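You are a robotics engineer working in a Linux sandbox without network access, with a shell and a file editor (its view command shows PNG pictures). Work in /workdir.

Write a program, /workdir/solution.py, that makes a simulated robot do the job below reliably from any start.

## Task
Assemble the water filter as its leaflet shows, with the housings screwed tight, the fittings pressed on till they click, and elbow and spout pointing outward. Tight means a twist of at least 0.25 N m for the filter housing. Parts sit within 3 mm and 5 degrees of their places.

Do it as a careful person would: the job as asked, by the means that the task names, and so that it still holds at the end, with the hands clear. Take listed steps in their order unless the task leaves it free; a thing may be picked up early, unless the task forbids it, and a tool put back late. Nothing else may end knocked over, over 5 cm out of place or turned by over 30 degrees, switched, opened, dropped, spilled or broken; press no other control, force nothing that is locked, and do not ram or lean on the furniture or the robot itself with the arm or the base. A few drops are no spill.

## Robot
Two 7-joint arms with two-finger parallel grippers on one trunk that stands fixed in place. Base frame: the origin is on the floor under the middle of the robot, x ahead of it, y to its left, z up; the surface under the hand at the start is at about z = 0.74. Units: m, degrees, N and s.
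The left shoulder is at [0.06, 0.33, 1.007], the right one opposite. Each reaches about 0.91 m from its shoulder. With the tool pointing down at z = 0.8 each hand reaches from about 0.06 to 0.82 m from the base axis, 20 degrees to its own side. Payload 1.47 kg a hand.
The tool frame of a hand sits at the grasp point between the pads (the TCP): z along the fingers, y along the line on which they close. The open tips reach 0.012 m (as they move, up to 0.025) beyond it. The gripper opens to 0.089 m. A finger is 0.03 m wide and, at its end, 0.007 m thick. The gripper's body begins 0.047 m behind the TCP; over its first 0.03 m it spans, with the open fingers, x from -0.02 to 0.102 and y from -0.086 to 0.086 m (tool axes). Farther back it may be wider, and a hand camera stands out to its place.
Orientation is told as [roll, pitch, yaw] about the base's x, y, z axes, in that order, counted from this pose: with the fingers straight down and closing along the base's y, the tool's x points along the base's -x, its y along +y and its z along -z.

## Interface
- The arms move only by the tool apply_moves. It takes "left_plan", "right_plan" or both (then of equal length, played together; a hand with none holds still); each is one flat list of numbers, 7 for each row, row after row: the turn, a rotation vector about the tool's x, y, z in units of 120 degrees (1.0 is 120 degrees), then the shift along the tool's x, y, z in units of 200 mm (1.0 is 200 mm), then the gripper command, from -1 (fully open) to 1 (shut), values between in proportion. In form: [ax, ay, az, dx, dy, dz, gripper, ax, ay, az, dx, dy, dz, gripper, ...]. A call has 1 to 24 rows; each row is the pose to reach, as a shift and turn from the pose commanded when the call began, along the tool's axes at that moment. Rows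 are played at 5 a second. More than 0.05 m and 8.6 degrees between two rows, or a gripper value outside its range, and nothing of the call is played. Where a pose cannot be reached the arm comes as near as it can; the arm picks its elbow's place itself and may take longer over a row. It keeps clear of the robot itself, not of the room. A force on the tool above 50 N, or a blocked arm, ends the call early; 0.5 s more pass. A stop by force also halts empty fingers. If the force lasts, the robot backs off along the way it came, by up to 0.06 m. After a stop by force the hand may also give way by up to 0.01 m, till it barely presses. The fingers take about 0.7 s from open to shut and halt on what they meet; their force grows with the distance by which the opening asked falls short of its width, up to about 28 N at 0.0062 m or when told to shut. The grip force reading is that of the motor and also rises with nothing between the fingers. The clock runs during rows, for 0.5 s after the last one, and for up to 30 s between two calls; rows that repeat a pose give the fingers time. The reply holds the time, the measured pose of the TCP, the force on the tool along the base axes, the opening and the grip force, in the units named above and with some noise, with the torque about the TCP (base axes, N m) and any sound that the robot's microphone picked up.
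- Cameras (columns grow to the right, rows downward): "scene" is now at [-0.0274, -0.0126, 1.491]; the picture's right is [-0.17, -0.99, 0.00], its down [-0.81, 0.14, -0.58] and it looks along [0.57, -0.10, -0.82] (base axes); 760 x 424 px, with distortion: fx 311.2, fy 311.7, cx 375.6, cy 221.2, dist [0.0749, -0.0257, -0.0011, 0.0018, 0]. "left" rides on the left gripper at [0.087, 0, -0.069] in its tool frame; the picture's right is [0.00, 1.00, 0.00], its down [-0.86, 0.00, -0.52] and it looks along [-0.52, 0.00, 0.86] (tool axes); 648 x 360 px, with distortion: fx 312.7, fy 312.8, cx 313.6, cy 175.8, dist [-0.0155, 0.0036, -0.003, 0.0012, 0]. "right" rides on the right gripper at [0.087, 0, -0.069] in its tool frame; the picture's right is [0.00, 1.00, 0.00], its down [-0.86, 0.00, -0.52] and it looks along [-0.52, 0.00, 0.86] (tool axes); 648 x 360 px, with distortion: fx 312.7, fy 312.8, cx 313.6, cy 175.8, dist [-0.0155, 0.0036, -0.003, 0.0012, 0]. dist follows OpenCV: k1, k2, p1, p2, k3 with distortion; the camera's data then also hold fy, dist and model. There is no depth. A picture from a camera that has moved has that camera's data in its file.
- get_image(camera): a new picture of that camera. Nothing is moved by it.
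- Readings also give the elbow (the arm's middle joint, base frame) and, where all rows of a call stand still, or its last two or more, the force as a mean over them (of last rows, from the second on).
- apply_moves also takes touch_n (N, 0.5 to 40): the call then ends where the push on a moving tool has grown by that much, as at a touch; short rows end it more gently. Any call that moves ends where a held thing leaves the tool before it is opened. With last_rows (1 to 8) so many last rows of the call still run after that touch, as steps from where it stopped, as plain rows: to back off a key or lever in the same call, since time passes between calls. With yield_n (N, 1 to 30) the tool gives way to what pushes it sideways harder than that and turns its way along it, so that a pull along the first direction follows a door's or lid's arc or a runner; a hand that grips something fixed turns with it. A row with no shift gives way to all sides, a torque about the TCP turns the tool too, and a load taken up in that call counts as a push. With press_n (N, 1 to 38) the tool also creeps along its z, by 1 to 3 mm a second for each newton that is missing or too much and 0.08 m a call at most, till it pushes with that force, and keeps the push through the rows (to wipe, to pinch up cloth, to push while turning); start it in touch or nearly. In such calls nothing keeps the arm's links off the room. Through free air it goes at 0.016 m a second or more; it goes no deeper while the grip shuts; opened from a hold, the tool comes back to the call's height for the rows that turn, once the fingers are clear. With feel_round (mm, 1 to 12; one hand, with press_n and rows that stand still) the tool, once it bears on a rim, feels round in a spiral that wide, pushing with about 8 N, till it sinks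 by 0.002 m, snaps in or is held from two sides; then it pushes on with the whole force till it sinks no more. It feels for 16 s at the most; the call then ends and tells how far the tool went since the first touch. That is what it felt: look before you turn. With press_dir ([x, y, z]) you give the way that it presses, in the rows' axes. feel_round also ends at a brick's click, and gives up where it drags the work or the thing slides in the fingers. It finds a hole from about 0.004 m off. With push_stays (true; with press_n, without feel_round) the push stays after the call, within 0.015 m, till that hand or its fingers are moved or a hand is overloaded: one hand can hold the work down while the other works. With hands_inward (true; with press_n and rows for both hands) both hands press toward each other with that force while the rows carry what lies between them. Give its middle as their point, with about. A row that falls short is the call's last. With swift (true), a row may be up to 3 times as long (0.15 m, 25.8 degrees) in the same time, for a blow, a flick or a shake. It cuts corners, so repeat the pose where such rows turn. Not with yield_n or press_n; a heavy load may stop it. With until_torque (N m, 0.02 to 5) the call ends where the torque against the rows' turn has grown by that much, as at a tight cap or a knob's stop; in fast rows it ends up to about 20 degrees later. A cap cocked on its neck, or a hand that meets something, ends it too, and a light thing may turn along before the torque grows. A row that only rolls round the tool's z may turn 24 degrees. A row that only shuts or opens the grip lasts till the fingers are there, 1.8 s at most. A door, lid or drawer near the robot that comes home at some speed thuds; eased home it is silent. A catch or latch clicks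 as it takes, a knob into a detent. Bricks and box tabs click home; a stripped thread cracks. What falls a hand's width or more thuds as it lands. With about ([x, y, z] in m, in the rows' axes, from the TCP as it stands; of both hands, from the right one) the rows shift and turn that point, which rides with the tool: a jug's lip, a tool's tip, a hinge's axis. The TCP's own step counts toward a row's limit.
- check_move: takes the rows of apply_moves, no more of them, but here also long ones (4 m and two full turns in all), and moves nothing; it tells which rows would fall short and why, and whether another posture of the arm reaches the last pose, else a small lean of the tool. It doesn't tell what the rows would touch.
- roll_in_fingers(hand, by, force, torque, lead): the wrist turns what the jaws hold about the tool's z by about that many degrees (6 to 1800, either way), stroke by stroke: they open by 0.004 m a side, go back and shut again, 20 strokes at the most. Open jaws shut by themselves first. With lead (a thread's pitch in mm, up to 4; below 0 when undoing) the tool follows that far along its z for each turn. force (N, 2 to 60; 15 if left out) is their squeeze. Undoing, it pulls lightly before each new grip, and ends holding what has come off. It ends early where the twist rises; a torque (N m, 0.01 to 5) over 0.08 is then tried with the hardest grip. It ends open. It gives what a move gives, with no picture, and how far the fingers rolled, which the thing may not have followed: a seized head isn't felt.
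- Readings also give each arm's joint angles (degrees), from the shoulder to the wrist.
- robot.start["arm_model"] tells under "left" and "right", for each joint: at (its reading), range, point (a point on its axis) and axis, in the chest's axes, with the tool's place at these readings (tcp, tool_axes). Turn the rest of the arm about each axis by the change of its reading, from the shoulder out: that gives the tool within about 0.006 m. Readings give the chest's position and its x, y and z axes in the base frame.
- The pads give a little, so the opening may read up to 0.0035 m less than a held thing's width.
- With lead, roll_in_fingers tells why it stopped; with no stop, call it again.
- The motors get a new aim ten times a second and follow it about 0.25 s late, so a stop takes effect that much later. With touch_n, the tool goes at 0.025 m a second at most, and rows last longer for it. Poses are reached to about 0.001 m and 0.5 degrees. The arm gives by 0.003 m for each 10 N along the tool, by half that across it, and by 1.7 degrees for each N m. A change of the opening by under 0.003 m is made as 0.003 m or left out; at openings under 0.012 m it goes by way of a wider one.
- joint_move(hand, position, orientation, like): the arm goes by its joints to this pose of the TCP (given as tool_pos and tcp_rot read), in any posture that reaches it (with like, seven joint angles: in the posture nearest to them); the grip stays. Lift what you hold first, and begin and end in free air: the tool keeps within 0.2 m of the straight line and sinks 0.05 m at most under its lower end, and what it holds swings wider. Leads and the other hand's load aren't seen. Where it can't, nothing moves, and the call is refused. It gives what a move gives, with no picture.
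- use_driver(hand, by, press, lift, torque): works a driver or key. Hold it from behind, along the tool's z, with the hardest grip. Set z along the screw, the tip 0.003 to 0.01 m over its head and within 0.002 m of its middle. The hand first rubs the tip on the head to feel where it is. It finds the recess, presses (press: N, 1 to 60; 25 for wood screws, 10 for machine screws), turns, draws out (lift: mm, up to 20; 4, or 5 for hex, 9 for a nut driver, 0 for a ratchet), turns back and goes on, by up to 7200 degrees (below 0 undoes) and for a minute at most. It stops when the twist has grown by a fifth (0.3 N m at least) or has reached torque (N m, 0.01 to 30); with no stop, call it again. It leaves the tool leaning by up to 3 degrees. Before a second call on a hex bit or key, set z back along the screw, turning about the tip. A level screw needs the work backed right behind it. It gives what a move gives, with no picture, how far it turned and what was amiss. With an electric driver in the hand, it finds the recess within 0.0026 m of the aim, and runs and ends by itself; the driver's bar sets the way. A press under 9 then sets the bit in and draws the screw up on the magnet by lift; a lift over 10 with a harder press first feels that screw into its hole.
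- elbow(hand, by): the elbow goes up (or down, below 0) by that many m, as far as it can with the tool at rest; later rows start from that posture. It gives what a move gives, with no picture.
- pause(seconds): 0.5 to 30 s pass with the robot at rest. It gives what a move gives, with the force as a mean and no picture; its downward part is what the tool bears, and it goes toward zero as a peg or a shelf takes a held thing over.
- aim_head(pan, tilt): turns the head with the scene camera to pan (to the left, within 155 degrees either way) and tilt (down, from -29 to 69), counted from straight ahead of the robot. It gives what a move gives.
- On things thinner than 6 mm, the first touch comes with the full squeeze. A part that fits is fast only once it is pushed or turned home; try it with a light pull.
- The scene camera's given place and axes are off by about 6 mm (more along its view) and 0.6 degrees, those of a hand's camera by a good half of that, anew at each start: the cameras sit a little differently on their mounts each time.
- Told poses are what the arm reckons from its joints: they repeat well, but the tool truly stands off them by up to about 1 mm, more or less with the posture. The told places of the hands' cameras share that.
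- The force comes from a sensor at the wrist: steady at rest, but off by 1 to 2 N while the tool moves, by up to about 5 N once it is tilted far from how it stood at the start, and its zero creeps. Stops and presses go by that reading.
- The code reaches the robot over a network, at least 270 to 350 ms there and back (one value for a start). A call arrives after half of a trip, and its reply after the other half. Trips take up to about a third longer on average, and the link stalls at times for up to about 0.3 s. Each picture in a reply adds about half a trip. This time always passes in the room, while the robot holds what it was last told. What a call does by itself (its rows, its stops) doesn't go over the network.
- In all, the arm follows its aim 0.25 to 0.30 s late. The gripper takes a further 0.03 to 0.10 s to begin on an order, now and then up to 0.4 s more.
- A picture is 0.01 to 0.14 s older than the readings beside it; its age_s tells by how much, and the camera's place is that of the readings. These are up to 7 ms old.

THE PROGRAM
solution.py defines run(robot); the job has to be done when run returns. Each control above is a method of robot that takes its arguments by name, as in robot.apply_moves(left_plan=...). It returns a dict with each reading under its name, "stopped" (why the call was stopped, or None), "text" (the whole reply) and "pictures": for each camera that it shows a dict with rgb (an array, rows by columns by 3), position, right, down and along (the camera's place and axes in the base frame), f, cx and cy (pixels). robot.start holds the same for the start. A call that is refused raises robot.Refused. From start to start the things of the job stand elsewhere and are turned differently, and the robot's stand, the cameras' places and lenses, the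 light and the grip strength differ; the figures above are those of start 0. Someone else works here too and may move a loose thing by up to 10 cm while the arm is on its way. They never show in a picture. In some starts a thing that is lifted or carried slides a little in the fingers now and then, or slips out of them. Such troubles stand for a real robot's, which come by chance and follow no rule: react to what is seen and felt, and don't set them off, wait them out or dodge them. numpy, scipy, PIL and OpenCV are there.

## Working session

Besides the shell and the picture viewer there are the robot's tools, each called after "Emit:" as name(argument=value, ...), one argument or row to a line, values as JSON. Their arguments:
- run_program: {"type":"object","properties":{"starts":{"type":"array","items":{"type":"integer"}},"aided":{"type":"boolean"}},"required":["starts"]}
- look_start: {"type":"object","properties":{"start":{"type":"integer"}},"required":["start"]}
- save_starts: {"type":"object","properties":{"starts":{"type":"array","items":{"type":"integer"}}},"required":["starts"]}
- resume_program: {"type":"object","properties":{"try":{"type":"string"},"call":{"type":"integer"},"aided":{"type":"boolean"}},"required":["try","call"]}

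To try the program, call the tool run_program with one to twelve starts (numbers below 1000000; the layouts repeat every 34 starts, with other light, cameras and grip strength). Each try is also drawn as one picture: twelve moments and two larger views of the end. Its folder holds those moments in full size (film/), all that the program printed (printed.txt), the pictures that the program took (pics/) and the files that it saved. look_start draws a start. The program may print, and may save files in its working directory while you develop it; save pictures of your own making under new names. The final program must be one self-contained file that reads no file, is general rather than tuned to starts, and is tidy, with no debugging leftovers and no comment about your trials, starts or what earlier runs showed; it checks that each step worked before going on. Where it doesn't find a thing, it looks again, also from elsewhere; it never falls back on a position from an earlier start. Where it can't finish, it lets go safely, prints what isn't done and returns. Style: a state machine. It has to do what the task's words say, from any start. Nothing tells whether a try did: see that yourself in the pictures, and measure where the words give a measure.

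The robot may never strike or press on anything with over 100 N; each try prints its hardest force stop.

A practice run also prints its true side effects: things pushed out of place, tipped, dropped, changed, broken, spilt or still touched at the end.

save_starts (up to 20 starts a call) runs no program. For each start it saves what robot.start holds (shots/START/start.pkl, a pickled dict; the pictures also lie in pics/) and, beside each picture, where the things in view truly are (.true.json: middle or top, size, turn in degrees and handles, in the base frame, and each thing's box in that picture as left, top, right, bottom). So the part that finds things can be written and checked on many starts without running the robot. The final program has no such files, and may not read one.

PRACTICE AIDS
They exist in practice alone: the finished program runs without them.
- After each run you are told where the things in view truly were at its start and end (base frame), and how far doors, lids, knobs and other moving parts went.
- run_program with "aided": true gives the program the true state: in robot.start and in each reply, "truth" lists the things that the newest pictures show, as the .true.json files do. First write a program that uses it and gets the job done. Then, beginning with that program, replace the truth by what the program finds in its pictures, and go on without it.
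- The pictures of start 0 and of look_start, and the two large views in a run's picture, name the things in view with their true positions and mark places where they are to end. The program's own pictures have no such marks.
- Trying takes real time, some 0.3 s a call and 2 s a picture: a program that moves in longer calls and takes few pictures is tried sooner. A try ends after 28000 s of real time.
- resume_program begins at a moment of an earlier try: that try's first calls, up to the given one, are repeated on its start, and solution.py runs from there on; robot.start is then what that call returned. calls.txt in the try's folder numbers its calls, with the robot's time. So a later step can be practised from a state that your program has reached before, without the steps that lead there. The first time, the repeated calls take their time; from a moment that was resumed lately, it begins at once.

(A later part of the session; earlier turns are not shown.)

```bash
cd /workdir; ls; ls src dev | head -80; wc -l src/*; cat dev/build.sh; diff -rq src dev/src_v7
```

```text
dev
pics
runs
shots
solution.py
src
start0
view
dev:
ba.py
ba2.py
build.sh
cam.py
case.py
colours.pkl
colours.py
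drop.py
dump.py
e1.py
e10.py
e11.py
e2.py
e3.py
e4.py
e5.py
e6.py
e7.py
e8.py
e9.py
ed.py
eng0.py
from_pics.py
held_carbon.pkl
held_elbow.pkl
held_eval.py
held_gauge.pkl
held_housing.pkl
held_knob.pkl
held_plug.pkl
held_resin.pkl
held_ring.pkl
held_sediment.pkl
held_set.py
held_spout.pkl
kin.py
lg.py
lib0.py
lib1.py
lib2.py
load.py
m1.py
m2.py
m3.py
m4.py
mk.sh
mont.py
ortho.py
ref.py
res.py
shapefit.py
sheet.py
src_v1
src_v2
src_v3
src_v4
src_v5
src_v6
src_v7
stats.py
survey_prog.py
t1.py
t1.sh
t2.py
t3.py
t3.sh
t4.py
t4.sh
tosurvey.py
truth.py
vs.pkl
vs0.pkl
wrap.py

src:
00_head.py
10_geometry.py
20_shapes.py
30_kinematics.py
    18 src/00_head.py
   115 src/10_geometry.py
   191 src/20_shapes.py
   154 src/30_kinematics.py
   182 src/40_camera.py
   401 src/50_sight.py
   217 src/55_scene.py
   120 src/60_grasps.py
   315 src/65_planner.py
   197 src/68_tasks.py
   113 src/70_arm.py
   580 src/80_job.py
  2603 total
#!/bin/bash
# build.sh [final | extra files...]
cd /workdir
if [ "$1" = final ]; then cat src/[0-9]*.py > solution.py; else cat src/[0-9]*.py dev/wrap.py "$@" > solution.py; fi
python -c "compile(open('solution.py').read(),'solution.py','exec')" && wc -l solution.py
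Files src/40_camera.py and dev/src_v7/40_camera.py differ
Files src/50_sight.py and dev/src_v7/50_sight.py differ
Files src/55_scene.py and dev/src_v7/55_scene.py differ
Files src/60_grasps.py and dev/src_v7/60_grasps.py differ
Files src/65_planner.py and dev/src_v7/65_planner.py differ
Files src/68_tasks.py and dev/src_v7/68_tasks.py differ
Files src/80_job.py and dev/src_v7/80_job.py differ
```

```bash
cd /workdir; cp -r src dev/src_v8; cat src/00_head.py src/10_geometry.py src/20_shapes.py src/30_kinematics.py
```

```text
"""Assembles the water filter shown on the leaflet.

The program is a state machine (see `Job`).  It builds a model of the table from the hand
cameras, plans every pick and placement against that model, and checks each step by touch,
sound or sight before it goes on.  Lengths are in millimetres and angles in degrees; they are
converted only where the robot is called.
"""
import copy
import functools
import heapq
import itertools
from collections import Counter, defaultdict, namedtuple
from dataclasses import dataclass

import cv2
import numpy as np
from scipy import ndimage
from scipy.spatial.transform import Rotation


# --------------------------------------------------------------------------------------------
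# Geometry: poses are 4 x 4 matrices, and most helpers also take stacks of them
# --------------------------------------------------------------------------------------------

X, Y, Z = np.eye(3)


def frame(rotation=np.eye(3), origin=(0, 0, 0)):
    rotation, origin = np.asarray(rotation, float), np.asarray(origin, float)
    pose = np.zeros(np.broadcast_shapes(rotation.shape[:-2], origin.shape[:-1]) + (4, 4))
    pose[..., :3, :3], pose[..., :3, 3], pose[..., 3, 3] = rotation, origin, 1
    return pose


def shift(x=0, y=0, z=0):
    return frame(origin=np.stack(np.broadcast_arrays(x, y, z), -1))


def spin(vector):
    """The pose that turns about the origin by a rotation vector."""
    vector = np.asarray(vector, float)
    matrix = Rotation.from_rotvec(vector.reshape(-1, 3), degrees=True).as_matrix()
    return frame(matrix.reshape(vector.shape[:-1] + (3, 3)))


def turn(axis, angle):
    return spin(np.multiply.outer(angle, axis))


def inverse(pose):
    return np.linalg.inv(pose)


def moved(pose, points):
    return np.asarray(points, float) @ np.swapaxes(pose[..., :3, :3], -1, -2) + pose[..., None, :3, 3]


def point_of(pose, point):
    return pose[..., :3, :3] @ np.asarray(point, float) + pose[..., :3, 3]


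def raised(pose, height):
    return shift(z=height) @ pose


def norm(vectors):
    return np.linalg.norm(vectors, axis=-1)


def unit(vectors):
    return vectors / np.maximum(norm(vectors), 1e-9)[..., None]


def angle_between(a, b):
    return np.degrees(np.arccos(np.clip(np.sum(unit(a) * unit(b), -1), -1, 1)))


def rotation_vector(pose):
    vector = Rotation.from_matrix(pose[..., :3, :3].reshape(-1, 3, 3)).as_rotvec(degrees=True)
    return vector.reshape(pose.shape[:-2] + (3,))


def swing(a, b):
    """The smallest rotation that takes direction a to direction b."""
    axis = np.cross(a, b)
    if norm(axis) < 1e-9:
        axis = np.cross(a, X if abs(a[0]) < 0.9 else Y)
    return turn(unit(axis), angle_between(a, b))


def turned_about(pose, rotation, pivot):
    return frame(origin=pivot) @ rotation @ frame(origin=-np.asarray(pivot)) @ pose


def blend(start, end, shares):
    """Poses on the straight way from one pose to another."""
    step = inverse(start) @ end
    return start @ frame(spin(np.outer(shares, rotation_vector(step)))[:, :3, :3],
                         np.outer(shares, step[:3, 3]))


def azimuth_of(vector):
    return np.degrees(np.arctan2(vector[..., 1], vector[..., 0]))


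def heading(pose):
    return azimuth_of(pose[..., 0])


def tilt(pose):
    return angle_between(pose[..., :3, 2], Z)


def wrapped(angle):
    return (angle + 180) % 360 - 180


def grid(*axes):
    return np.stack(np.meshgrid(*axes, indexing="ij"), -1).reshape(-1, len(axes)).astype(float)


def robust_step(slope, target, weight, values):
    """The robust least-squares step of some values, which are counted in spreads about zero."""
    step = np.zeros(len(values))
    for scale in (2.0, 1.0, 0.6, 0.6):
        robust = weight / (1 + ((slope @ step - target) / scale) ** 2)
        step = np.linalg.solve(slope.T @ (slope * robust[:, None]) + np.eye(len(values)), slope.T @ (robust * target) - values)
    return step


def circle(count):
    angles = np.arange(count) * 2 * np.pi / count
    return np.stack([np.cos(angles), np.sin(angles), 0 * angles], 1)


# --------------------------------------------------------------------------------------------
# Shapes of the things on the table, each built of rods and slabs
# --------------------------------------------------------------------------------------------

TABLE, TABLE_SIZE = 740.0, (790, 1240)
Solid = namedtuple("Solid", "pose half is_round bore colour")


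def rod(radius, bottom, top, colour, pose=np.eye(4), bore=0.0):
    return Solid(pose @ shift(z=(bottom + top) / 2), np.array([radius, radius, (top - bottom) / 2]), True, bore, colour)


def slab(length, width, bottom, top, colour, pose=np.eye(4)):
    return Solid(pose @ shift(z=(bottom + top) / 2), np.array([length, width, top - bottom]) / 2, False, 0.0, colour)


def gap_to(solid, pose, points):
    """Signed distances of points from a solid that belongs to a body at this pose."""
    place = pose @ solid.pose
    local = np.abs((points - place[:3, 3]) @ place[:3, :3])
    if solid.is_round:
        radial = np.hypot(local[..., 0], local[..., 1])
        sides = [np.maximum(radial - solid.half[0], solid.bore - radial) if solid.bore else radial - solid.half[0],
                 local[..., 2] - solid.half[2]]
    else:
        sides = [local[..., i] - solid.half[i] for i in range(3)]
    return np.sqrt(sum(np.maximum(side, 0) ** 2 for side in sides)) + np.minimum(np.maximum.reduce(sides), 0)


def ray_entry(solid, pose, origin, directions):
    """How far along each direction a ray from the origin enters the solid; infinite on a miss."""
    place = pose @ solid.pose
    start, way = (origin - place[:3, 3]) @ place[:3, :3], directions @ place[:3, :3] + 1e-12
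    ends = (np.array([-solid.half, solid.half]) - start)[:, None] / way
    enter, leave = ends.min(0), ends.max(0)
    if not solid.is_round:
        enter, leave = enter.max(1), leave.min(1)
        return np.where((enter < leave) & (leave > 0), enter, np.inf)
    square = np.sum(way[:, :2] ** 2, 1)
    nearest = -(way[:, :2] @ start[:2]) / square
    miss = start[:2] @ start[:2] / square - nearest ** 2
    outer, inner = (np.sqrt(np.maximum(r ** 2 / square - miss, 0)) for r in (solid.half[0], solid.bore))
    enter, leave = np.maximum(enter[:, 2], nearest - outer), np.minimum(leave[:, 2], nearest + outer)
    enter = np.where(np.abs(enter - nearest) < inner, nearest + inner, enter)
    return np.where((enter < leave) & (leave > 0), enter, np.inf)


def skin(solid, spacing):
    """Points on the surface of a solid, in the frame of its body."""
    def steps(half):
        return np.linspace(-half, half, int(np.ceil(2 * half / spacing)) + 1)

    if solid.is_round:
        radius, height = solid.half[0], solid.half[2]
        rings = [(radius, z) for z in steps(height)]
        rings += [(r, z) for r in np.arange(radius - spacing, solid.bore, -spacing) for z in (-height, height)]
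        points = np.vstack([circle(max(6, int(2 * np.pi * r / spacing))) * r + z * Z for r, z in rings])
    else:
        points = grid(*map(steps, solid.half))
        points = points[np.isclose(np.abs(points), solid.half).any(1)]
    return moved(solid.pose, points)


def hull(solid):
    """Points that span a solid, in the frame of its body."""
    if solid.is_round:
        return moved(solid.pose, np.vstack([circle(24) + Z, circle(24) - Z]) * solid.half)
    return moved(solid.pose, grid(*[np.linspace(-half, half, 2 + int(half / 25)) for half in solid.half]))


def outline(solid, eye, spacing):
    """Points and directions of the edges that a solid may show to an eye, in its body's frame."""
    def steps(half):
        count = max(1, min(40, int(2 * half / spacing)))
        return ((np.arange(count) + 0.5) / count * 2 - 1) * half

    eye, pieces = point_of(inverse(solid.pose), eye), []
    if solid.is_round:
        radius, height = solid.half[0], solid.half[2]
        if height > 1:
            aside = np.degrees(np.arccos(min(1, radius / max(norm(eye[:2]), 1e-6))))
            for angle in azimuth_of(eye) + np.array([-aside, aside]):
                pieces.append((moved(turn(Z, angle), grid([radius], [0], steps(height))), Z))
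        for r, z in itertools.product({radius, solid.bore} - {0}, (-height, height)):
            ring = circle(int(np.clip(2 * np.pi * r / spacing, 6, 60)))
            pieces.append((ring * r + z * Z, np.cross(Z, ring)))
    else:
        for axis in range(3):
            spans = [steps(half) if i == axis else (-half, half) for i, half in enumerate(solid.half)]
            pieces.append((grid(*spans), np.eye(3)[axis]))
    points = np.vstack([points for points, _ in pieces])
    ways = np.vstack([np.broadcast_to(way, points.shape) for points, way in pieces])
    return moved(solid.pose, points), ways @ solid.pose[:3, :3].T


BASE_TOP = 36.0
COLLARS = [(-87, 32), (0, 32), (87, 32)]
STUDS = {"elbow": (-105, -50), "gauge": (-40, -50), "knob": (35, -50), "spout": (105, -50)}
STUD_HEIGHT = 14.0
SPOUT_HOLDER = shift(-10, -74, 8)
SPOUT_BEND = [rod(6, -6, 6, "chrome", shift(35, 0, 135) @ turn(Y, angle) @ shift(-35)) for angle in range(9, 180, 18)]

SHAPES = {
    "ring": [rod(28.4, 0, 5.4, "red", bore=23.7)],
    "sediment": [rod(18.8, 0, 100, "white")],
    "carbon": [rod(18.8, 0, 100, "black")],
    "resin": [rod(18.8, 0, 100, "orange")],
    "plug": [rod(17.7, 12, 16.2, "green"), rod(4.7, 0, 12, "green"), rod(7.6, 16.2, 30, "green")],
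    "housing": [rod(26.1, 0, 93, "glass"), rod(28, 93, 115, "blue"), rod(26, 115, 124, "glass")],
    "gauge": [rod(17, 34, 34.3, "white"), rod(17, 21, 34, "chrome"), rod(8, 0, 21, "chrome")],
    "knob": [rod(13.7, 0, 24, "blue"), rod(4.5, -0.15, 0.05, "black")],
    "elbow": [rod(10, 0, 32, "grey"), rod(7.5, 6, 34, "grey", shift(z=23) @ turn(Y, 90))],
    "spout": [rod(6, 30, 135, "chrome"), rod(10, 0, 30, "chrome"), *SPOUT_BEND, rod(6, 123, 135, "chrome", shift(70))],
    "base": [slab(279, 149, 0, BASE_TOP, "white"),
             *[rod(22.4, BASE_TOP, BASE_TOP + 19.3, "white", shift(*at), bore=20) for at in COLLARS],
             *[rod(17, BASE_TOP, BASE_TOP + 0.1, colour, shift(*at)) for colour, at in zip(("black", "orange"), COLLARS[1:])],
             *[rod(5, BASE_TOP, BASE_TOP + 26, "white", shift(*at)) for at in COLLARS],
             *[rod(radius, BASE_TOP, BASE_TOP + STUD_HEIGHT, "chrome", shift(*at))
               for radius, at in zip((4.5, 3.5, 4, 5), STUDS.values())]],
    "ring board": [slab(269, 239, 0, 8, "teal"), slab(32, 180, 8, 22, "teal", shift(-4.5)),
                   *[slab(7, 60, 8, 16, "teal", shift(x, y)) for x in (-104, -76) for y in (-87, 0, 87)]],
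    "spout board": [slab(269, 239, 0, 8, "teal"), rod(13, 0, 26, "teal", SPOUT_HOLDER, bore=10),
                    *[rod(4, 8, 20, "teal", shift(-95, y)) for y in (-70, 0, 70)]],
    "leaflet": [slab(3, 430, 0, 318, "paper", turn(Y, 31.5)), slab(166, 430, 0, 2, "paper", shift(83))],
}
# From close up, a housing also shows its collars, its inner wall and the edges of its far side.
CLOSE_UPS = {"housing": [rod(26.1, 13, 87, "clear"), rod(27.3, 0, 13, "clear"), rod(23.3, 0, 120, "clear"),
                         rod(27.3, 87, 120, "clear"), rod(24, 123.9, 124, "clear"), rod(28.1, 93, 115, "blue", bore=27)]}
FURNISHINGS = ("leaflet", "base", "ring board", "spout board")
FLAT, FREE = np.array([1.0, 1, 0, 0, 0, 1]), np.ones(6)


def whole_skin(solids):
    return np.vstack([skin(solid, 6 if max(solid.half) < 100 else 25) for solid in solids])


SKINS = {kind: whole_skin(solids) for kind, solids in SHAPES.items()}


class Body:
    """A thing in the robot's model of the table.  `freedom` tells along and about which axes
    its pose may be uncertain."""

    def __init__(self, kind, pose, solids=None, freedom=FREE):
        self.kind, self.pose = kind, pose
        self.freedom = FLAT if kind in FURNISHINGS else freedom
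        self.solids = solids or SHAPES[kind]
        self.skin = whole_skin(self.solids) if solids else SKINS[kind]
        self.middle, self.half = (self.skin.max(0) + self.skin.min(0)) / 2, np.ptp(self.skin, axis=0) / 2
        self.reach = norm(self.skin - self.middle).max()

    def at(self, pose, freedom=None):
        """A copy of the body at another pose."""
        other = copy.copy(self)
        other.pose, other.freedom = pose, self.freedom if freedom is None else freedom
        return other

    @property
    def centre(self):
        return point_of(self.pose, self.middle)

    @property
    def bottom(self):
        return moved(self.pose, self.skin)[:, 2].min()

    def faces(self, end):
        """Which points of the skin look along the body's axis, or against it."""
        return self.gap(moved(self.pose, self.skin + end * Z)) > 0.3

    def gap(self, points):
        return np.min([gap_to(solid, self.pose, points) for solid in self.solids], 0)

    def ball_gaps(self, balls, far):
        """The gap to each of an array of balls; those that are surely far off count as `far`."""
        boxed = np.abs((balls[..., :3] - self.centre) @ self.pose[:3, :3]) - self.half
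        near = (boxed < (balls[..., 3:] + far)).all(-1)
        gaps = np.full(near.shape, float(far))
        gaps[near] = np.minimum(self.gap(balls[near][:, :3]) - balls[near][:, 3], far)
        return gaps

    def hides(self, eye, points):
        """Which of the points the body hides from an eye."""
        rays, hidden = unit(points - eye), np.zeros(len(points), bool)
        near = norm(np.cross(rays, self.centre - eye)) < self.reach + 3
        if near.any():
            entry = np.min([ray_entry(solid._replace(half=solid.half - 0.1, bore=solid.bore and solid.bore + 0.1),
                                      self.pose, eye, rays[near]) for solid in self.solids if solid.colour != "clear"], 0)
            hidden[near] = entry < norm(points[near] - eye) - 0.3
        return hidden


# --------------------------------------------------------------------------------------------
# The robot's own shape and joints
# --------------------------------------------------------------------------------------------

FULL_OPENING = 89.0
TOOL_DOWN = frame(np.diag([-1.0, 1.0, -1.0]))
CAMERA_IN_TOOL = shift(86.7, 0, -69.6) @ turn(Y, -31.13) @ turn(Z, 90)


def tip_depth(opening):
    """How far the finger tips stand beyond the TCP: the fingers swing on links."""
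    return np.sqrt(55 ** 2 - (opening / 2 - 9) ** 2) - 29.2


def balls(points, radius):
    points = np.atleast_2d(np.asarray(points, float))
    return np.c_[points, np.full(len(points), float(radius))]


def finger_balls(opening):
    """The pads of both fingers as rows of (x, y, z, radius) in the tool frame."""
    inner, tip = opening / 2, tip_depth(opening)
    across = np.linspace(-14, 14, 5)
    finger = np.vstack([balls(grid(across, [inner + 1, inner + 6], tip - np.array([1, 8, 15])), 1),
                        balls(grid(across[::2] * 0.75, [inner + 5], tip - np.array([23, 31, 39])), 5)])
    return np.vstack([finger, finger * (1, -1, 1, 1)])


def palm_balls(opening):
    """The rest of the hand, with a margin: finger links, body, camera and wrist."""
    inner, tip = opening / 2, tip_depth(opening)
    links = np.vstack([balls(grid([-6, 6], [inner + 9], [tip - 48]), 9),
                       balls([(0, inner + 16, tip - 58), (0, inner + 25, tip - 68),
                              (0, inner + 32, tip - 80), (0, inner / 2 + 38, -88)], 10)])
    return np.vstack([links, links * (1, -1, 1, 1),
                      balls(grid([-12, 0, 12], np.linspace(-42, 42, 7), [-57]), 10),
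                      balls(grid([0], [-27, 0, 27], [-80]), 25),
                      balls(grid([0], [-18, 18], [-108]), 32),
                      balls(grid([0], [-8, 8], [-140]), 38),
                      balls(grid([0], [0], [-170, -200, -230]), 40),
                      balls(grid([-46], [-8, 8], [-94, -108]), 14),
                      balls(grid([93], [-10, 10], [-82]), 20),
                      balls([(70, 0, -100), (48, 0, -114)], 16)]) + (0, 0, 0, 3)


@functools.cache
def hand_balls(opening):
    return np.vstack([finger_balls(opening), palm_balls(opening)])


def finger_body(tool, opening):
    """The fingers as they stand in their own camera's way, drawn a little too large."""
    tip = tip_depth(opening)
    return Body("fingers", tool, [slab(33, thick, tip - back, tip - front, "black", shift(y=side * (opening + thick) / 2))
                                  for thick, back, front in ((9, 17, -1.5), (12, 38, 15), (21, 75, 37)) for side in (-1, 1)])


def placed_balls(poses, local):
    """Balls given in a frame, for each of a stack of poses of that frame."""
    centres = moved(poses, local[..., :3])
    return np.concatenate([centres, np.broadcast_to(local[..., 3:], centres.shape[:-1] + (1,))], -1)


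class Chain:
    """Forward and inverse kinematics of one arm, with the elbow kept over the shoulder."""

    SOLVED = [0, 1, 3, 4, 5, 6]

    def __init__(self, start, side):
        model = start["arm_model"][side]
        chest = frame(np.transpose(start["chest axes"]), 1000 * np.array(start["chest position"]))
        self.zero = np.array(model["at"], float)
        self.limits = np.array(model["range"], float)
        self.points = moved(chest, 1000 * np.array(model["point"]))
        self.axes = unit(np.array(model["axis"]) @ chest[:3, :3].T)
        self.tool = chest @ frame(Rotation.from_matrix(np.transpose(model["tool_axes"])).as_matrix(),
                                  1000 * np.array(model["tcp"]))
        self.shoulder = self.points[0]

    def forward(self, joints):
        """Tool poses, joint points and joint axes for a stack of joint angles."""
        change = np.radians(np.atleast_2d(joints) - self.zero)
        rotation, origin = np.tile(np.eye(3), (len(change), 1, 1)), np.zeros((len(change), 3))
        points, axes = [], []
        for point, axis, angle in zip(self.points, self.axes, change.T[:, :, None, None]):
            cross = np.cross(np.eye(3), axis)
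            points.append(rotation @ point + origin)
            axes.append(rotation @ axis)
            rotation = rotation @ (np.eye(3) + np.sin(angle) * cross + (1 - np.cos(angle)) * (cross @ cross))
            origin = points[-1] - rotation @ point
        return frame(rotation, origin) @ self.tool, np.stack(points, 1), np.stack(axes, 1)

    def descend(self, goals, joints, rounds=14):
        """Damped least squares from the given joint angles; also returns the miss in mm."""
        joints = np.array(np.broadcast_to(joints, (len(goals), 7)), float)
        for _ in range(rounds + 1):
            tools, points, axes = self.forward(joints)
            miss = np.c_[goals[:, :3, 3] - tools[:, :3, 3],
                         200 * np.radians(rotation_vector(goals @ inverse(tools)))]
            slope = np.concatenate([np.cross(axes, tools[:, None, :3, 3] - points), 200 * axes], 2)
            slope = slope[:, self.SOLVED]
            step = np.linalg.solve(slope @ slope.swapaxes(1, 2) + 60 * np.eye(6), slope @ miss[..., None])[..., 0]
            step[:, :5] *= np.minimum(1, 0.5 / np.abs(step[:, :5]).max(1, initial=1e-9))[:, None]
            joints[:, self.SOLVED] += np.degrees(step)
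            joints[:, 3] = np.clip(joints[:, 3], 28, 180)
        return joints, norm(miss)

    def strain(self, joints, miss=0.0):
        """How awkward a posture is; infinite where it should not be used."""
        bend, roll, wrist, twist = joints[..., 3], *np.abs(np.moveaxis(joints[..., 4:], -1, 0))
        excess = [(62 - bend) / 10, (bend - 150) / 10, (roll - 90) / 20, (35 - wrist) / 10,
                  (twist - 145) / 12, (joints[..., 5] - 125) / 15]
        usable = ((joints > self.limits[:, 0] + 6) & (joints < self.limits[:, 1] - 6)).all(-1)
        usable &= (miss < 1) & (bend > 40) & (wrist > 12) & (roll < 140) & (np.abs(joints[..., 0]) < 110)
        return np.where(usable, np.sum(np.maximum(excess, 0) ** 2, 0), np.inf)

    def solve(self, goals):
        """The easiest posture for each of a stack of tool poses, and its strain."""
        best, strain = np.zeros((len(goals), 7)), np.full(len(goals), np.inf)
        wrist = goals[:, :3, 3] - 247 * goals[:, :3, 2] - self.shoulder
        for bend in (70, -40):
            todo = np.flatnonzero((strain > 1) & (norm(wrist) < 730) & ((bend > 0) | (goals[:, 2, 2] > -0.93)))
            if len(todo) == 0:
                continue
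            seed = np.tile([0.0, 10, 0, 110, 0, bend, 0], (len(todo), 1))
            seed[:, 0] = azimuth_of(wrist[todo]) * np.sign(self.axes[0, 2])
            tools, _, axes = self.forward(seed)
            seed[:, 6] = heading(inverse(tools) @ goals[todo]) * np.sum(axes[:, 6] * tools[:, :3, 2], 1)
            joints, miss = self.descend(goals[todo], seed)
            joints = wrapped(joints)
            found = self.strain(joints, miss)
            better = found < strain[todo]
            best[todo[better]], strain[todo[better]] = joints[better], found[better]
        return best, strain

    def bulk(self, joints):
        """Upper arm, forearm, wrist and hand as large balls, for a stack of postures."""
        tools, points, axes = self.forward(joints)
        shoulder, elbow, wrist = points[:, 0], points[:, 3], points[:, 5]
        bend = wrist + axes[:, 4] * np.sum((elbow - wrist) * axes[:, 4], 1)[:, None] * 0.7
        motor, flange = wrist + 42 * np.sign(self.shoulder[1]) * axes[:, 5], point_of(tools, (0, 0, -247))
        runs = [(shoulder, elbow, 4, 68), (elbow, bend, 3, 62), (bend, wrist, 5, 56), (motor - 110 * axes[:, 4], motor, 2, 50),
                (wrist, flange, 2, 58), (flange, point_of(tools, (30, 0, -20)), 3, 95)]
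        return np.stack([np.c_[a + (b - a) * share, np.full(len(a), radius)]
                         for a, b, count, radius in runs for share in np.linspace(0, 1, count + 1)[1:]], 1)


def looking_at(target, distance, azimuth, lean):
    """The tool pose whose camera looks at a point, leaning from the vertical toward an azimuth."""
    tool = turn(Z, azimuth) @ turn(Y, 31.13 - np.asarray(lean)) @ TOOL_DOWN
    camera = tool @ CAMERA_IN_TOOL
    return frame(origin=np.asarray(target) - point_of(camera, (0, 0, distance))) @ tool
```

```bash
cd /workdir; cat src/55_scene.py src/60_grasps.py
```

```text
# --------------------------------------------------------------------------------------------
# The model of the table
# --------------------------------------------------------------------------------------------

# What there is, in the order in which it is best looked for, and the edge support that proves it.
STOCK = {"base": (1, 0.37), "leaflet": (1, 0.33), "spout board": (1, 0.33), "ring board": (1, 0.33),
         "ring": (3, 0.6), "plug": (3, 0.56), "resin": (1, 0.6), "sediment": (1, 0.62), "carbon": (1, 0.58),
         "spout": (1, 0.3), "housing": (3, 0.34), "knob": (1, 0.64), "gauge": (1, 0.66), "elbow": (1, 0.6)}
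WEAKLY = 0.72  # the share of that support which will do for a thing that is expected
SOUGHT_AS = {"leaflet": SHAPES["leaflet"][:1], "ring board": SHAPES["spout board"]}


class Scene:
    """Where everything is.  `mounted` holds the parts on the base with their poses on it, and
    `held` the part in a hand.  `hints` are places where missing things may be, `last_seen` their
    former poses and `faint` their best weak sightings.  A missing base stays an obstacle as a `ghost`."""

    def __init__(self, table):
        self.table, self.bodies, self.mounted, self.held = table, [], {}, None
        self.hints, self.ghosts, self.last_seen, self.faint = {}, [], {}, defaultdict(list)

    def all_of(self, kind):
        return [body for body in self.bodies if body.kind == kind]

    def loose(self):
        return [body for body in self.without(*self.mounted) if body.kind not in FURNISHINGS]

    def without(self, *bodies):
        """What stands on the table, but for some bodies."""
        gone = (self.held, *bodies, *(() if self.all_of("base") else self.mounted))
        return [body for body in self.bodies if body not in gone]

    def obstacles(self):
        return [*self.without(), *self.ghosts]

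    def missing(self):
        return [kind for kind, (count, _) in STOCK.items() if len(self.all_of(kind)) < count]

    @property
    def base(self):
        return self.all_of("base")[0]

    def assembly(self, pose, *but):
        """The base at some pose with the parts on it, as one body."""
        return Body("base", pose, SHAPES["base"] + [solid._replace(pose=seat @ solid.pose) for body, seat in self.mounted.items()
                                                    for solid in body.solids if body not in but])

    def move_base(self, pose):
        self.base.pose = shift(*pose[:2, 3], TABLE) @ turn(Z, heading(pose))
        for body, seat in self.mounted.items():
            body.pose = self.base.pose @ seat

    def mount(self, body, seat):
        self.mounted[body], body.pose, body.freedom = seat, self.base.pose @ seat, FLAT

    def unmount(self, body):
        self.mounted.pop(body, None)
        body.freedom = FREE

    def lose(self, body):
        """Takes a thing that is not where it was thought to be out of the model."""
        if body.kind == "base":
            self.ghosts = [self.assembly(body.pose)]
        for board in self.all_of("spout board") if body.kind == "spout" else []:
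            self.lose(board)
        self.bodies.remove(body)
        self.mounted.pop(body, None)
        self.hints[body.kind] = [body.centre, *self.hints.get(body.kind, [])]
        self.last_seen[body.kind] = body.pose

    def evidence(self, views, *unknown):
        return [Evidence(view, self.table, self.without(*unknown)) for view in views]

    def could_rest(self, body):
        """Whether a thing has room where it is sighted, and something to rest on.  What seems to
        be in or under the leaning leaflet is one of its drawings."""
        if any(leaflet.hides(body.centre + 500 * Z, body.centre[None] - 10 * Z)[0] for leaflet in self.all_of("leaflet")):
            return body.kind in FURNISHINGS
        points = moved(body.pose, body.skin)
        gaps = [other.gap(points) for other in self.without() if other.kind != "leaflet"]
        return all(np.mean(gap < -4) < 0.15 for gap in gaps) and -8 < body.bottom - TABLE and np.min([points[:, 2] - TABLE, *gaps]) < 10

    def sightings(self, kind, views):
        """Sightings of a thing of this kind that is not in the model yet, likeliest first."""
        evidence, known = self.evidence(views), self.without()
        if kind in FURNISHINGS:
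            shape = self.assembly(np.eye(4)) if kind == "base" else Body(kind, np.eye(4), SOUGHT_AS.get(kind))
            yield search_furnishing(shape, evidence, self.table, known)
            return
        if kind == "spout" and self.all_of("spout board"):
            yield search_holder(self.all_of("spout board")[0], evidence, known)
        for spots in coloured_places(Body(kind, np.eye(4)), evidence, self.table, 5):
            yield search_place(kind, spots, evidence, known, self.last_seen.get(kind))

    def add(self, body):
        if "board" in body.kind:
            body = Body("ring board" if body.centre[1] > np.mean(self.table[:, 1]) else "spout board", body.pose)
        elif body.kind in FURNISHINGS:
            body = Body(body.kind, body.pose)
        if body.kind == "ring" and tilt(body.pose) > 90:
            body.pose = turned_over(body)
        self.bodies.append(body)
        self.faint[body.kind] = []
        if body.kind == "base":
            self.ghosts = []
            self.move_base(body.pose)

    def find(self, kind, views):
        """Adds one more thing of a kind, if the views show it.  Otherwise notes the best hints."""
        doubtful, needed = [], STOCK[kind][1]
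        for found in self.sightings(kind, views):
            seen = 6 if kind in FURNISHINGS else min(6, coverage(found.body, views, self.without()))
            if found.support > WEAKLY * needed and found.match > 0.2 and seen > 1.5 and self.could_rest(found.body):
                if found.support > needed:
                    self.add(found.body)
                    return True
                self.faint[kind].append(found._replace(merit=found.merit * seen))
            doubtful.append((found.match * found.support, found.body.centre))
        self.hints[kind] = [centre for worth, centre in sorted(doubtful, key=lambda one: -one[0]) if worth > 0.08]
        return False

    def settle(self, kind):
        """Takes the best weak sighting of a missing thing for true, if there is one."""
        best = max(self.faint[kind], key=lambda one: one.merit, default=None)
        if best:
            self.add(best.body)
        return best is not None

    def take_stock(self, views):
        """Looks for what is missing; each find explains some pixels and so helps the next."""
        tried = {}
        while todo := [kind for kind in self.missing() if tried.get(kind) != len(self.bodies)]:
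            kind = min(todo, key=lambda kind: kind in tried and kind not in FURNISHINGS or tried.get(kind, 0) / 100)
            if not self.find(kind, views):
                tried[kind] = len(self.bodies)

    def confirm(self, body, view, freedom, mishaps=()):
        """Fits a part to a close view: tightly and loosely from its pose, and from what some mishaps
        would make of that.  False if the view does not show it near its place."""
        def fit(change, share, spans, bonus=0.0):
            one = sighting(body.at(body.pose @ change, share * freedom), evidence, others, spans)
            return one._replace(merit=one.support + 0.25 * one.match + bonus)

        evidence, others, still = self.evidence([view], body), self.without(body), np.eye(4)
        found = max(fit(still, 0.3, (5, 3, 2), 0.04), fit(still, 1, (9, 4, 2)),
                    *(fit(change, 1, (5, 3, 2)) for change in mishaps), key=lambda one: one.merit)
        there = found.support > WEAKLY * STOCK[body.kind][1] and found.match > -0.15
        if there:
            body.pose = found.body.pose
        return there

    def vanished(self, view):
        """The loose parts whose places a view shows well, but empty."""
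        return [body for body in self.loose() if clearness(view, body, self.without(body)) > 1.3 and body.kind != "spout"
                and colour_match(body, self.evidence([view], body))[0] < -0.3]

    def sight_base(self, view, seat, *but):
        """Fits the base to a close view of a seat.  Returns the base's pose as the view shows it,
        which shares the camera's errors with all else in that view, or None if it is not there."""
        whole = self.assembly(self.base.pose, *but)
        others = [*self.without(self.base, *self.mounted), *but]
        if len(outline_in_view(whole, view, others)[0]) < 40:
            return whole.pose
        before = (whole.pose @ seat)[:3, 3]
        if fit_edges(whole, [view], others, (3, 3, 1, 0.25, 0.25, 1), (9, 4, 2), frame(origin=before)) < 0.36:
            return None
        seen = (whole.pose @ seat)[:3, 3]
        ray = unit(seen - view.eye)
        level = seen + ray * (before[2] - seen[2]) * ray[2] / max(ray[2] ** 2, 0.15)
        self.move_base(frame(origin=level) @ turn(Z, heading(whole.pose)) @ frame(origin=-seat[:3, 3]))
        return whole.pose

    def sight_held(self, view, tool, in_hand):
        """Fits the held part to a view from its hand.  Returns its pose in the hand, or None, and
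        whether it has slid from where it was thought to be."""
        kind, grip = self.held.kind, tool @ shift(z=tip_depth(view.opening) - 8)
        shape, proof = Body(kind, tool @ in_hand, CLOSE_UPS.get(kind)), 0.24 if kind in CLOSE_UPS else 0.36
        loose = 3.0 * np.abs(in_hand[:3, 2]) * (kind == "elbow") + 2.0 * X * (kind == "ring")

        def fit(swung, spread, spans):
            variant = shape.at(grip @ turn(Y, swung) @ inverse(grip) @ shape.pose)
            return fit_edges(variant, [view], [], spread + np.r_[0, 0, 0, loose], spans, grip, 12), inverse(tool) @ variant.pose

        if len(outline_in_view(shape, view, [])[0]) < 20:
            return in_hand, False
        firm = fit(0, (1.5, 0.7, 1.2, 0.7, 1.5, 0.7), (5, 3, 2))
        slid = fit(0, (6, 0.8, 6, 1.5, 8, 1.5), (16, 6, 3))
        if max(firm[0], slid[0]) < 1.4 * proof:
            slid = max(slid, *(fit(swung, (6, 0.8, 6, 1.5, 8, 1.5), (16, 6, 3)) for swung in (-60, -40, -20, 20, 40, 60)),
                       key=lambda one: one[0])
        has_slid = slid[0] > firm[0] + 0.06
        support, pose = slid if has_slid else firm
        return pose if support > proof else None, has_slid

    def free_places(self, body, stance):
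        """Poses of a part in a stance on level ground all over the work's part of the table, by
        spot and heading, and the room around the part in each."""
        corner = np.array([self.table[0, 0], self.table[:, 1].mean() - 600])
        cells = grid(corner[0] + np.arange(0, 550, 5), corner[1] + np.arange(0, 1200, 5), [TABLE])
        ground = ground_under(cells, self.obstacles()).reshape(110, 240)
        taken = (ground > TABLE + 10) | (np.abs(cells[:, 1] - self.table[:, 1].mean()) > np.ptp(self.table[:, 1]) / 2 - 20).reshape(110, 240)
        taken[[0, -1]], taken[:, [0, -1]] = True, True

        def cell_of(points):
            return tuple(np.moveaxis(np.clip(np.rint((points[..., :2] - corner) / 5), 0, (109, 239)).astype(int), -1, 0))

        for other in self.without(body):
            points = moved(other.pose, other.skin)
            taken[cell_of(points[points[:, 2] > TABLE + (10 if other.kind in FURNISHINGS else 0)])] = True
        spots = cells.reshape(110, 240, 3)[8:-8:4, 8:-8:4].reshape(-1, 3)
        footprint = moved(stance, body.skin[::len(body.skin) // 40 | 1]) * 1.15
        under = cell_of(spots[:, None, None] + footprint)
        room = np.where(np.ptp(ground[under], axis=-1) < 0.5, 5 * ndimage.distance_transform_edt(~taken)[under].min(-1), 0)
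        spots[:, 2] = ground[cell_of(spots)]
        return frame(origin=spots[:, None]) @ stance, room


# --------------------------------------------------------------------------------------------
# Ways to hold each part, and the places where the parts belong
# --------------------------------------------------------------------------------------------

# A hold is a line on the part that comes between the pads.  `sides` are the turns of the tool, from
# pointing down the part's axis, at which the pads fit it.  A round part needs just one of them.
Hold = namedtuple("Hold", "start end width sides cost")
Grasp = namedtuple("Grasp", "tool width opening cost")  # the tool's pose in the frame of the part

HOVER = 60.0  # how far the hand stands back before and after a grasp
ROUND, FLANKS, FRONTS, ENDS = turn(Z, [0]), turn(Z, [0, 180]), turn(Z, [90, 270]), turn(X, [90, 270])
ALL_SIDES = turn(Z, np.arange(0, 360, 45))
CARTRIDGE_HOLDS = [Hold((0, 0, 0), (0, 0, 100), 37.6, ROUND, 0)]
HOLDS = {
    "sediment": CARTRIDGE_HOLDS, "carbon": CARTRIDGE_HOLDS, "resin": CARTRIDGE_HOLDS,
    "plug": [Hold((0, 0, 16.2), (0, 0, 30), 15.5, ROUND, 0), Hold((0, 0, 11), (0, 0, 17), 35.4, ROUND, 2)],
    "housing": [Hold((0, 0, 94), (0, 0, 116), 56, ROUND, 0), Hold((0, 0, 15), (0, 0, 93), 55.5, ROUND, 1)],
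    "gauge": [Hold((0, 0, 21), (0, 0, 34), 34, ROUND, 0)],
    "knob": [Hold((0, 0, 0), (0, 0, 24), 27.5, ROUND, 0)],
    "elbow": [Hold((0, 0, 0), (0, 0, 32), 20, FLANKS, 0), Hold((12, 0, 16), (12, 0, 30), 44, FRONTS, 0.5),
              Hold((-8, 0, 16), (8, 0, 16), 32, ENDS, 1)],
    "spout": [Hold((0, 0, 112), (6, 0, 156), 12, FLANKS, 0), Hold((0, 0, 72), (0, 0, 135), 12, ALL_SIDES, 1.5),
              Hold((0, 0, 32), (0, 0, 72), 12, FRONTS, 2.5), Hold((0, 0, 0), (0, 0, 30), 20, FRONTS, 3)],
}


@dataclass(eq=False)
class Step:
    """A part of the leaflet's stage, and its pose on the base.  The hand stops at some heights
    over that pose to look, and may let go where no more than `slack` is left to drop."""
    stage: int
    kind: str
    seat: np.ndarray
    stops: tuple
    slack: float = 0.0


STEPS = [
    *[Step(2, "ring", shift(*at, BASE_TOP), (46, 30), 21) for at in COLLARS],
    *[Step(3, kind, shift(*at, BASE_TOP), (50, 32)) for kind, at in zip(CARTRIDGES, COLLARS)],
    *[Step(4, "plug", shift(*at, BASE_TOP + 88), (36, 18), 4) for at in COLLARS],
    *[Step(5, "housing", shift(*at, BASE_TOP + 11), (125, 20)) for at in COLLARS],
    *[Step(6, kind, shift(*STUDS[kind], BASE_TOP), (38, 20)) for kind in ("gauge", "knob")],
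    Step(7, "elbow", shift(*STUDS["elbow"], BASE_TOP) @ turn(Z, 180), (38, 20)),
    Step(7, "spout", shift(*STUDS["spout"], BASE_TOP), (38, 20)),
]
FITTINGS = tuple(STUDS)
THREAD_DEPTH, THREAD_PITCH = 6.0, 2.0
END_FOR_END = shift(z=124) @ turn(X, 180)  # turns a housing over
TAMP_OPENING, TAMP_DRAG = 49, 6.0
RING_CAUGHT = [turn(Z, azimuth) @ shift(z=13.5) @ turn(X, lean) @ shift(z=-2.7) for azimuth in range(0, 360, 60) for lean in (13.5, 23)]


def ring_grasps():
    """The soft ring is taken by its wall, so that it stays round.  The hand may lean outward
    about the edge of the inner finger."""
    tool = shift(y=4.6, z=tip_depth(9)) @ TOOL_DOWN
    return [Grasp(shift(y=18.4, z=1) @ turn(X, -lean) @ tool @ turn(Z, roll), 9, opening, cost + lean / 16)
            for lean in (0, 8, 16) for roll in (0, 180) for opening, cost in ((18, 0), (15, 1))]


@functools.cache
def grasps_of(kind):
    """All grasps that put enough of a hold between the pads, leave the rest of the part free, and
    let the fingers be drawn clear of it."""
    if kind == "ring":
        return ring_grasps()
    body, found = Body(kind, np.eye(4)), []
    points = np.vstack([skin(solid, 3) for solid in body.solids])
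    for hold in HOLDS[kind]:
        length, tip = int(norm(np.subtract(hold.end, hold.start))), tip_depth(hold.width)
        line = np.linspace(hold.start, hold.end, length + 1)
        anchors = line[[length // 2]] if length < 25 else line[np.linspace(8, length - 8, 1 + length // 16).astype(int)]
        for anchor, side, lean, across, depth in itertools.product(anchors, hold.sides, range(-165, 181, 15),
                                                                   (0, -6, 6, -11, 11), (1.5, 4, 7, 11, 17)):
            tool = frame(origin=anchor) @ side @ turn(Y, lean) @ TOOL_DOWN @ shift(-across, 0, depth - tip)
            x, _, z = moved(inverse(tool), line).T
            contact = np.count_nonzero((np.abs(x) < 13.5) & (z < tip - 1.5) & (z > tip - 34))
            x, y, z = moved(inverse(tool), points).T
            fouled = np.any((np.abs(x) < 16.5) & ((z < tip + 1.5) & (np.abs(y) > hold.width / 2 + 0.6) | (z < 30 - HOVER)))
            if contact > 5 and not fouled and body.ball_gaps(placed_balls(tool, palm_balls(hold.width + 6)), 1).min() > 0:
                cost = hold.cost + 14 / min(contact, 26) + abs(across) / 16 + 1.5 / depth
                found += [Grasp(tool, hold.width, hold.width + 20, cost), Grasp(tool, hold.width, hold.width + 10, cost + 1)]
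    return found


def seat_spins(kind):
    """The turns in which a part may go to its place."""
    spins = turn(Z, np.zeros(1) if kind in SIDED else np.arange(0, 360, 15))
    if kind in CARTRIDGES:
        return np.concatenate([spins, spins @ shift(z=2 * Body(kind, np.eye(4)).middle[2]) @ turn(X, 180)])
    return spins


def lowered(body, poses):
    """Poses shifted so that the body's middle is over the origin and its lowest point at zero."""
    poses = frame(origin=-point_of(poses, body.middle)) @ poses
    return raised(poses, -moved(poses, body.skin)[..., 2].min(1))


def stances(body):
    """The ways in which a part can rest, the most upright first, each as a stack of lowered poses
    that differ in heading."""
    for lean in sorted({lean for lean in REST_TILTS.get(body.kind, (0, 90)) if lean <= 90}):
        poses = turn(Y, lean) @ turn(Z, (0,) if lean == 0 else (90, 270) if body.kind in SIDED else (0, 180))
        if lean == 0 and body.kind in CARTRIDGES:
            poses = np.concatenate([poses, turn(X, 180) @ poses])
        yield lowered(body, (turn(Z, np.arange(0, 360, 30))[:, None] @ poses).reshape(-1, 4, 4))


def rest_slack(kind):
    """How far over the table a part may be when the fingers that set it down touch first."""
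    return 8.0 if kind == "ring" else 1.5


def load_balls(kind, in_hand):
    """A held part as balls in the frame of the tool."""
    return balls(moved(in_hand, np.vstack([skin(solid, 12) for solid in SHAPES[kind]])), 2)
```

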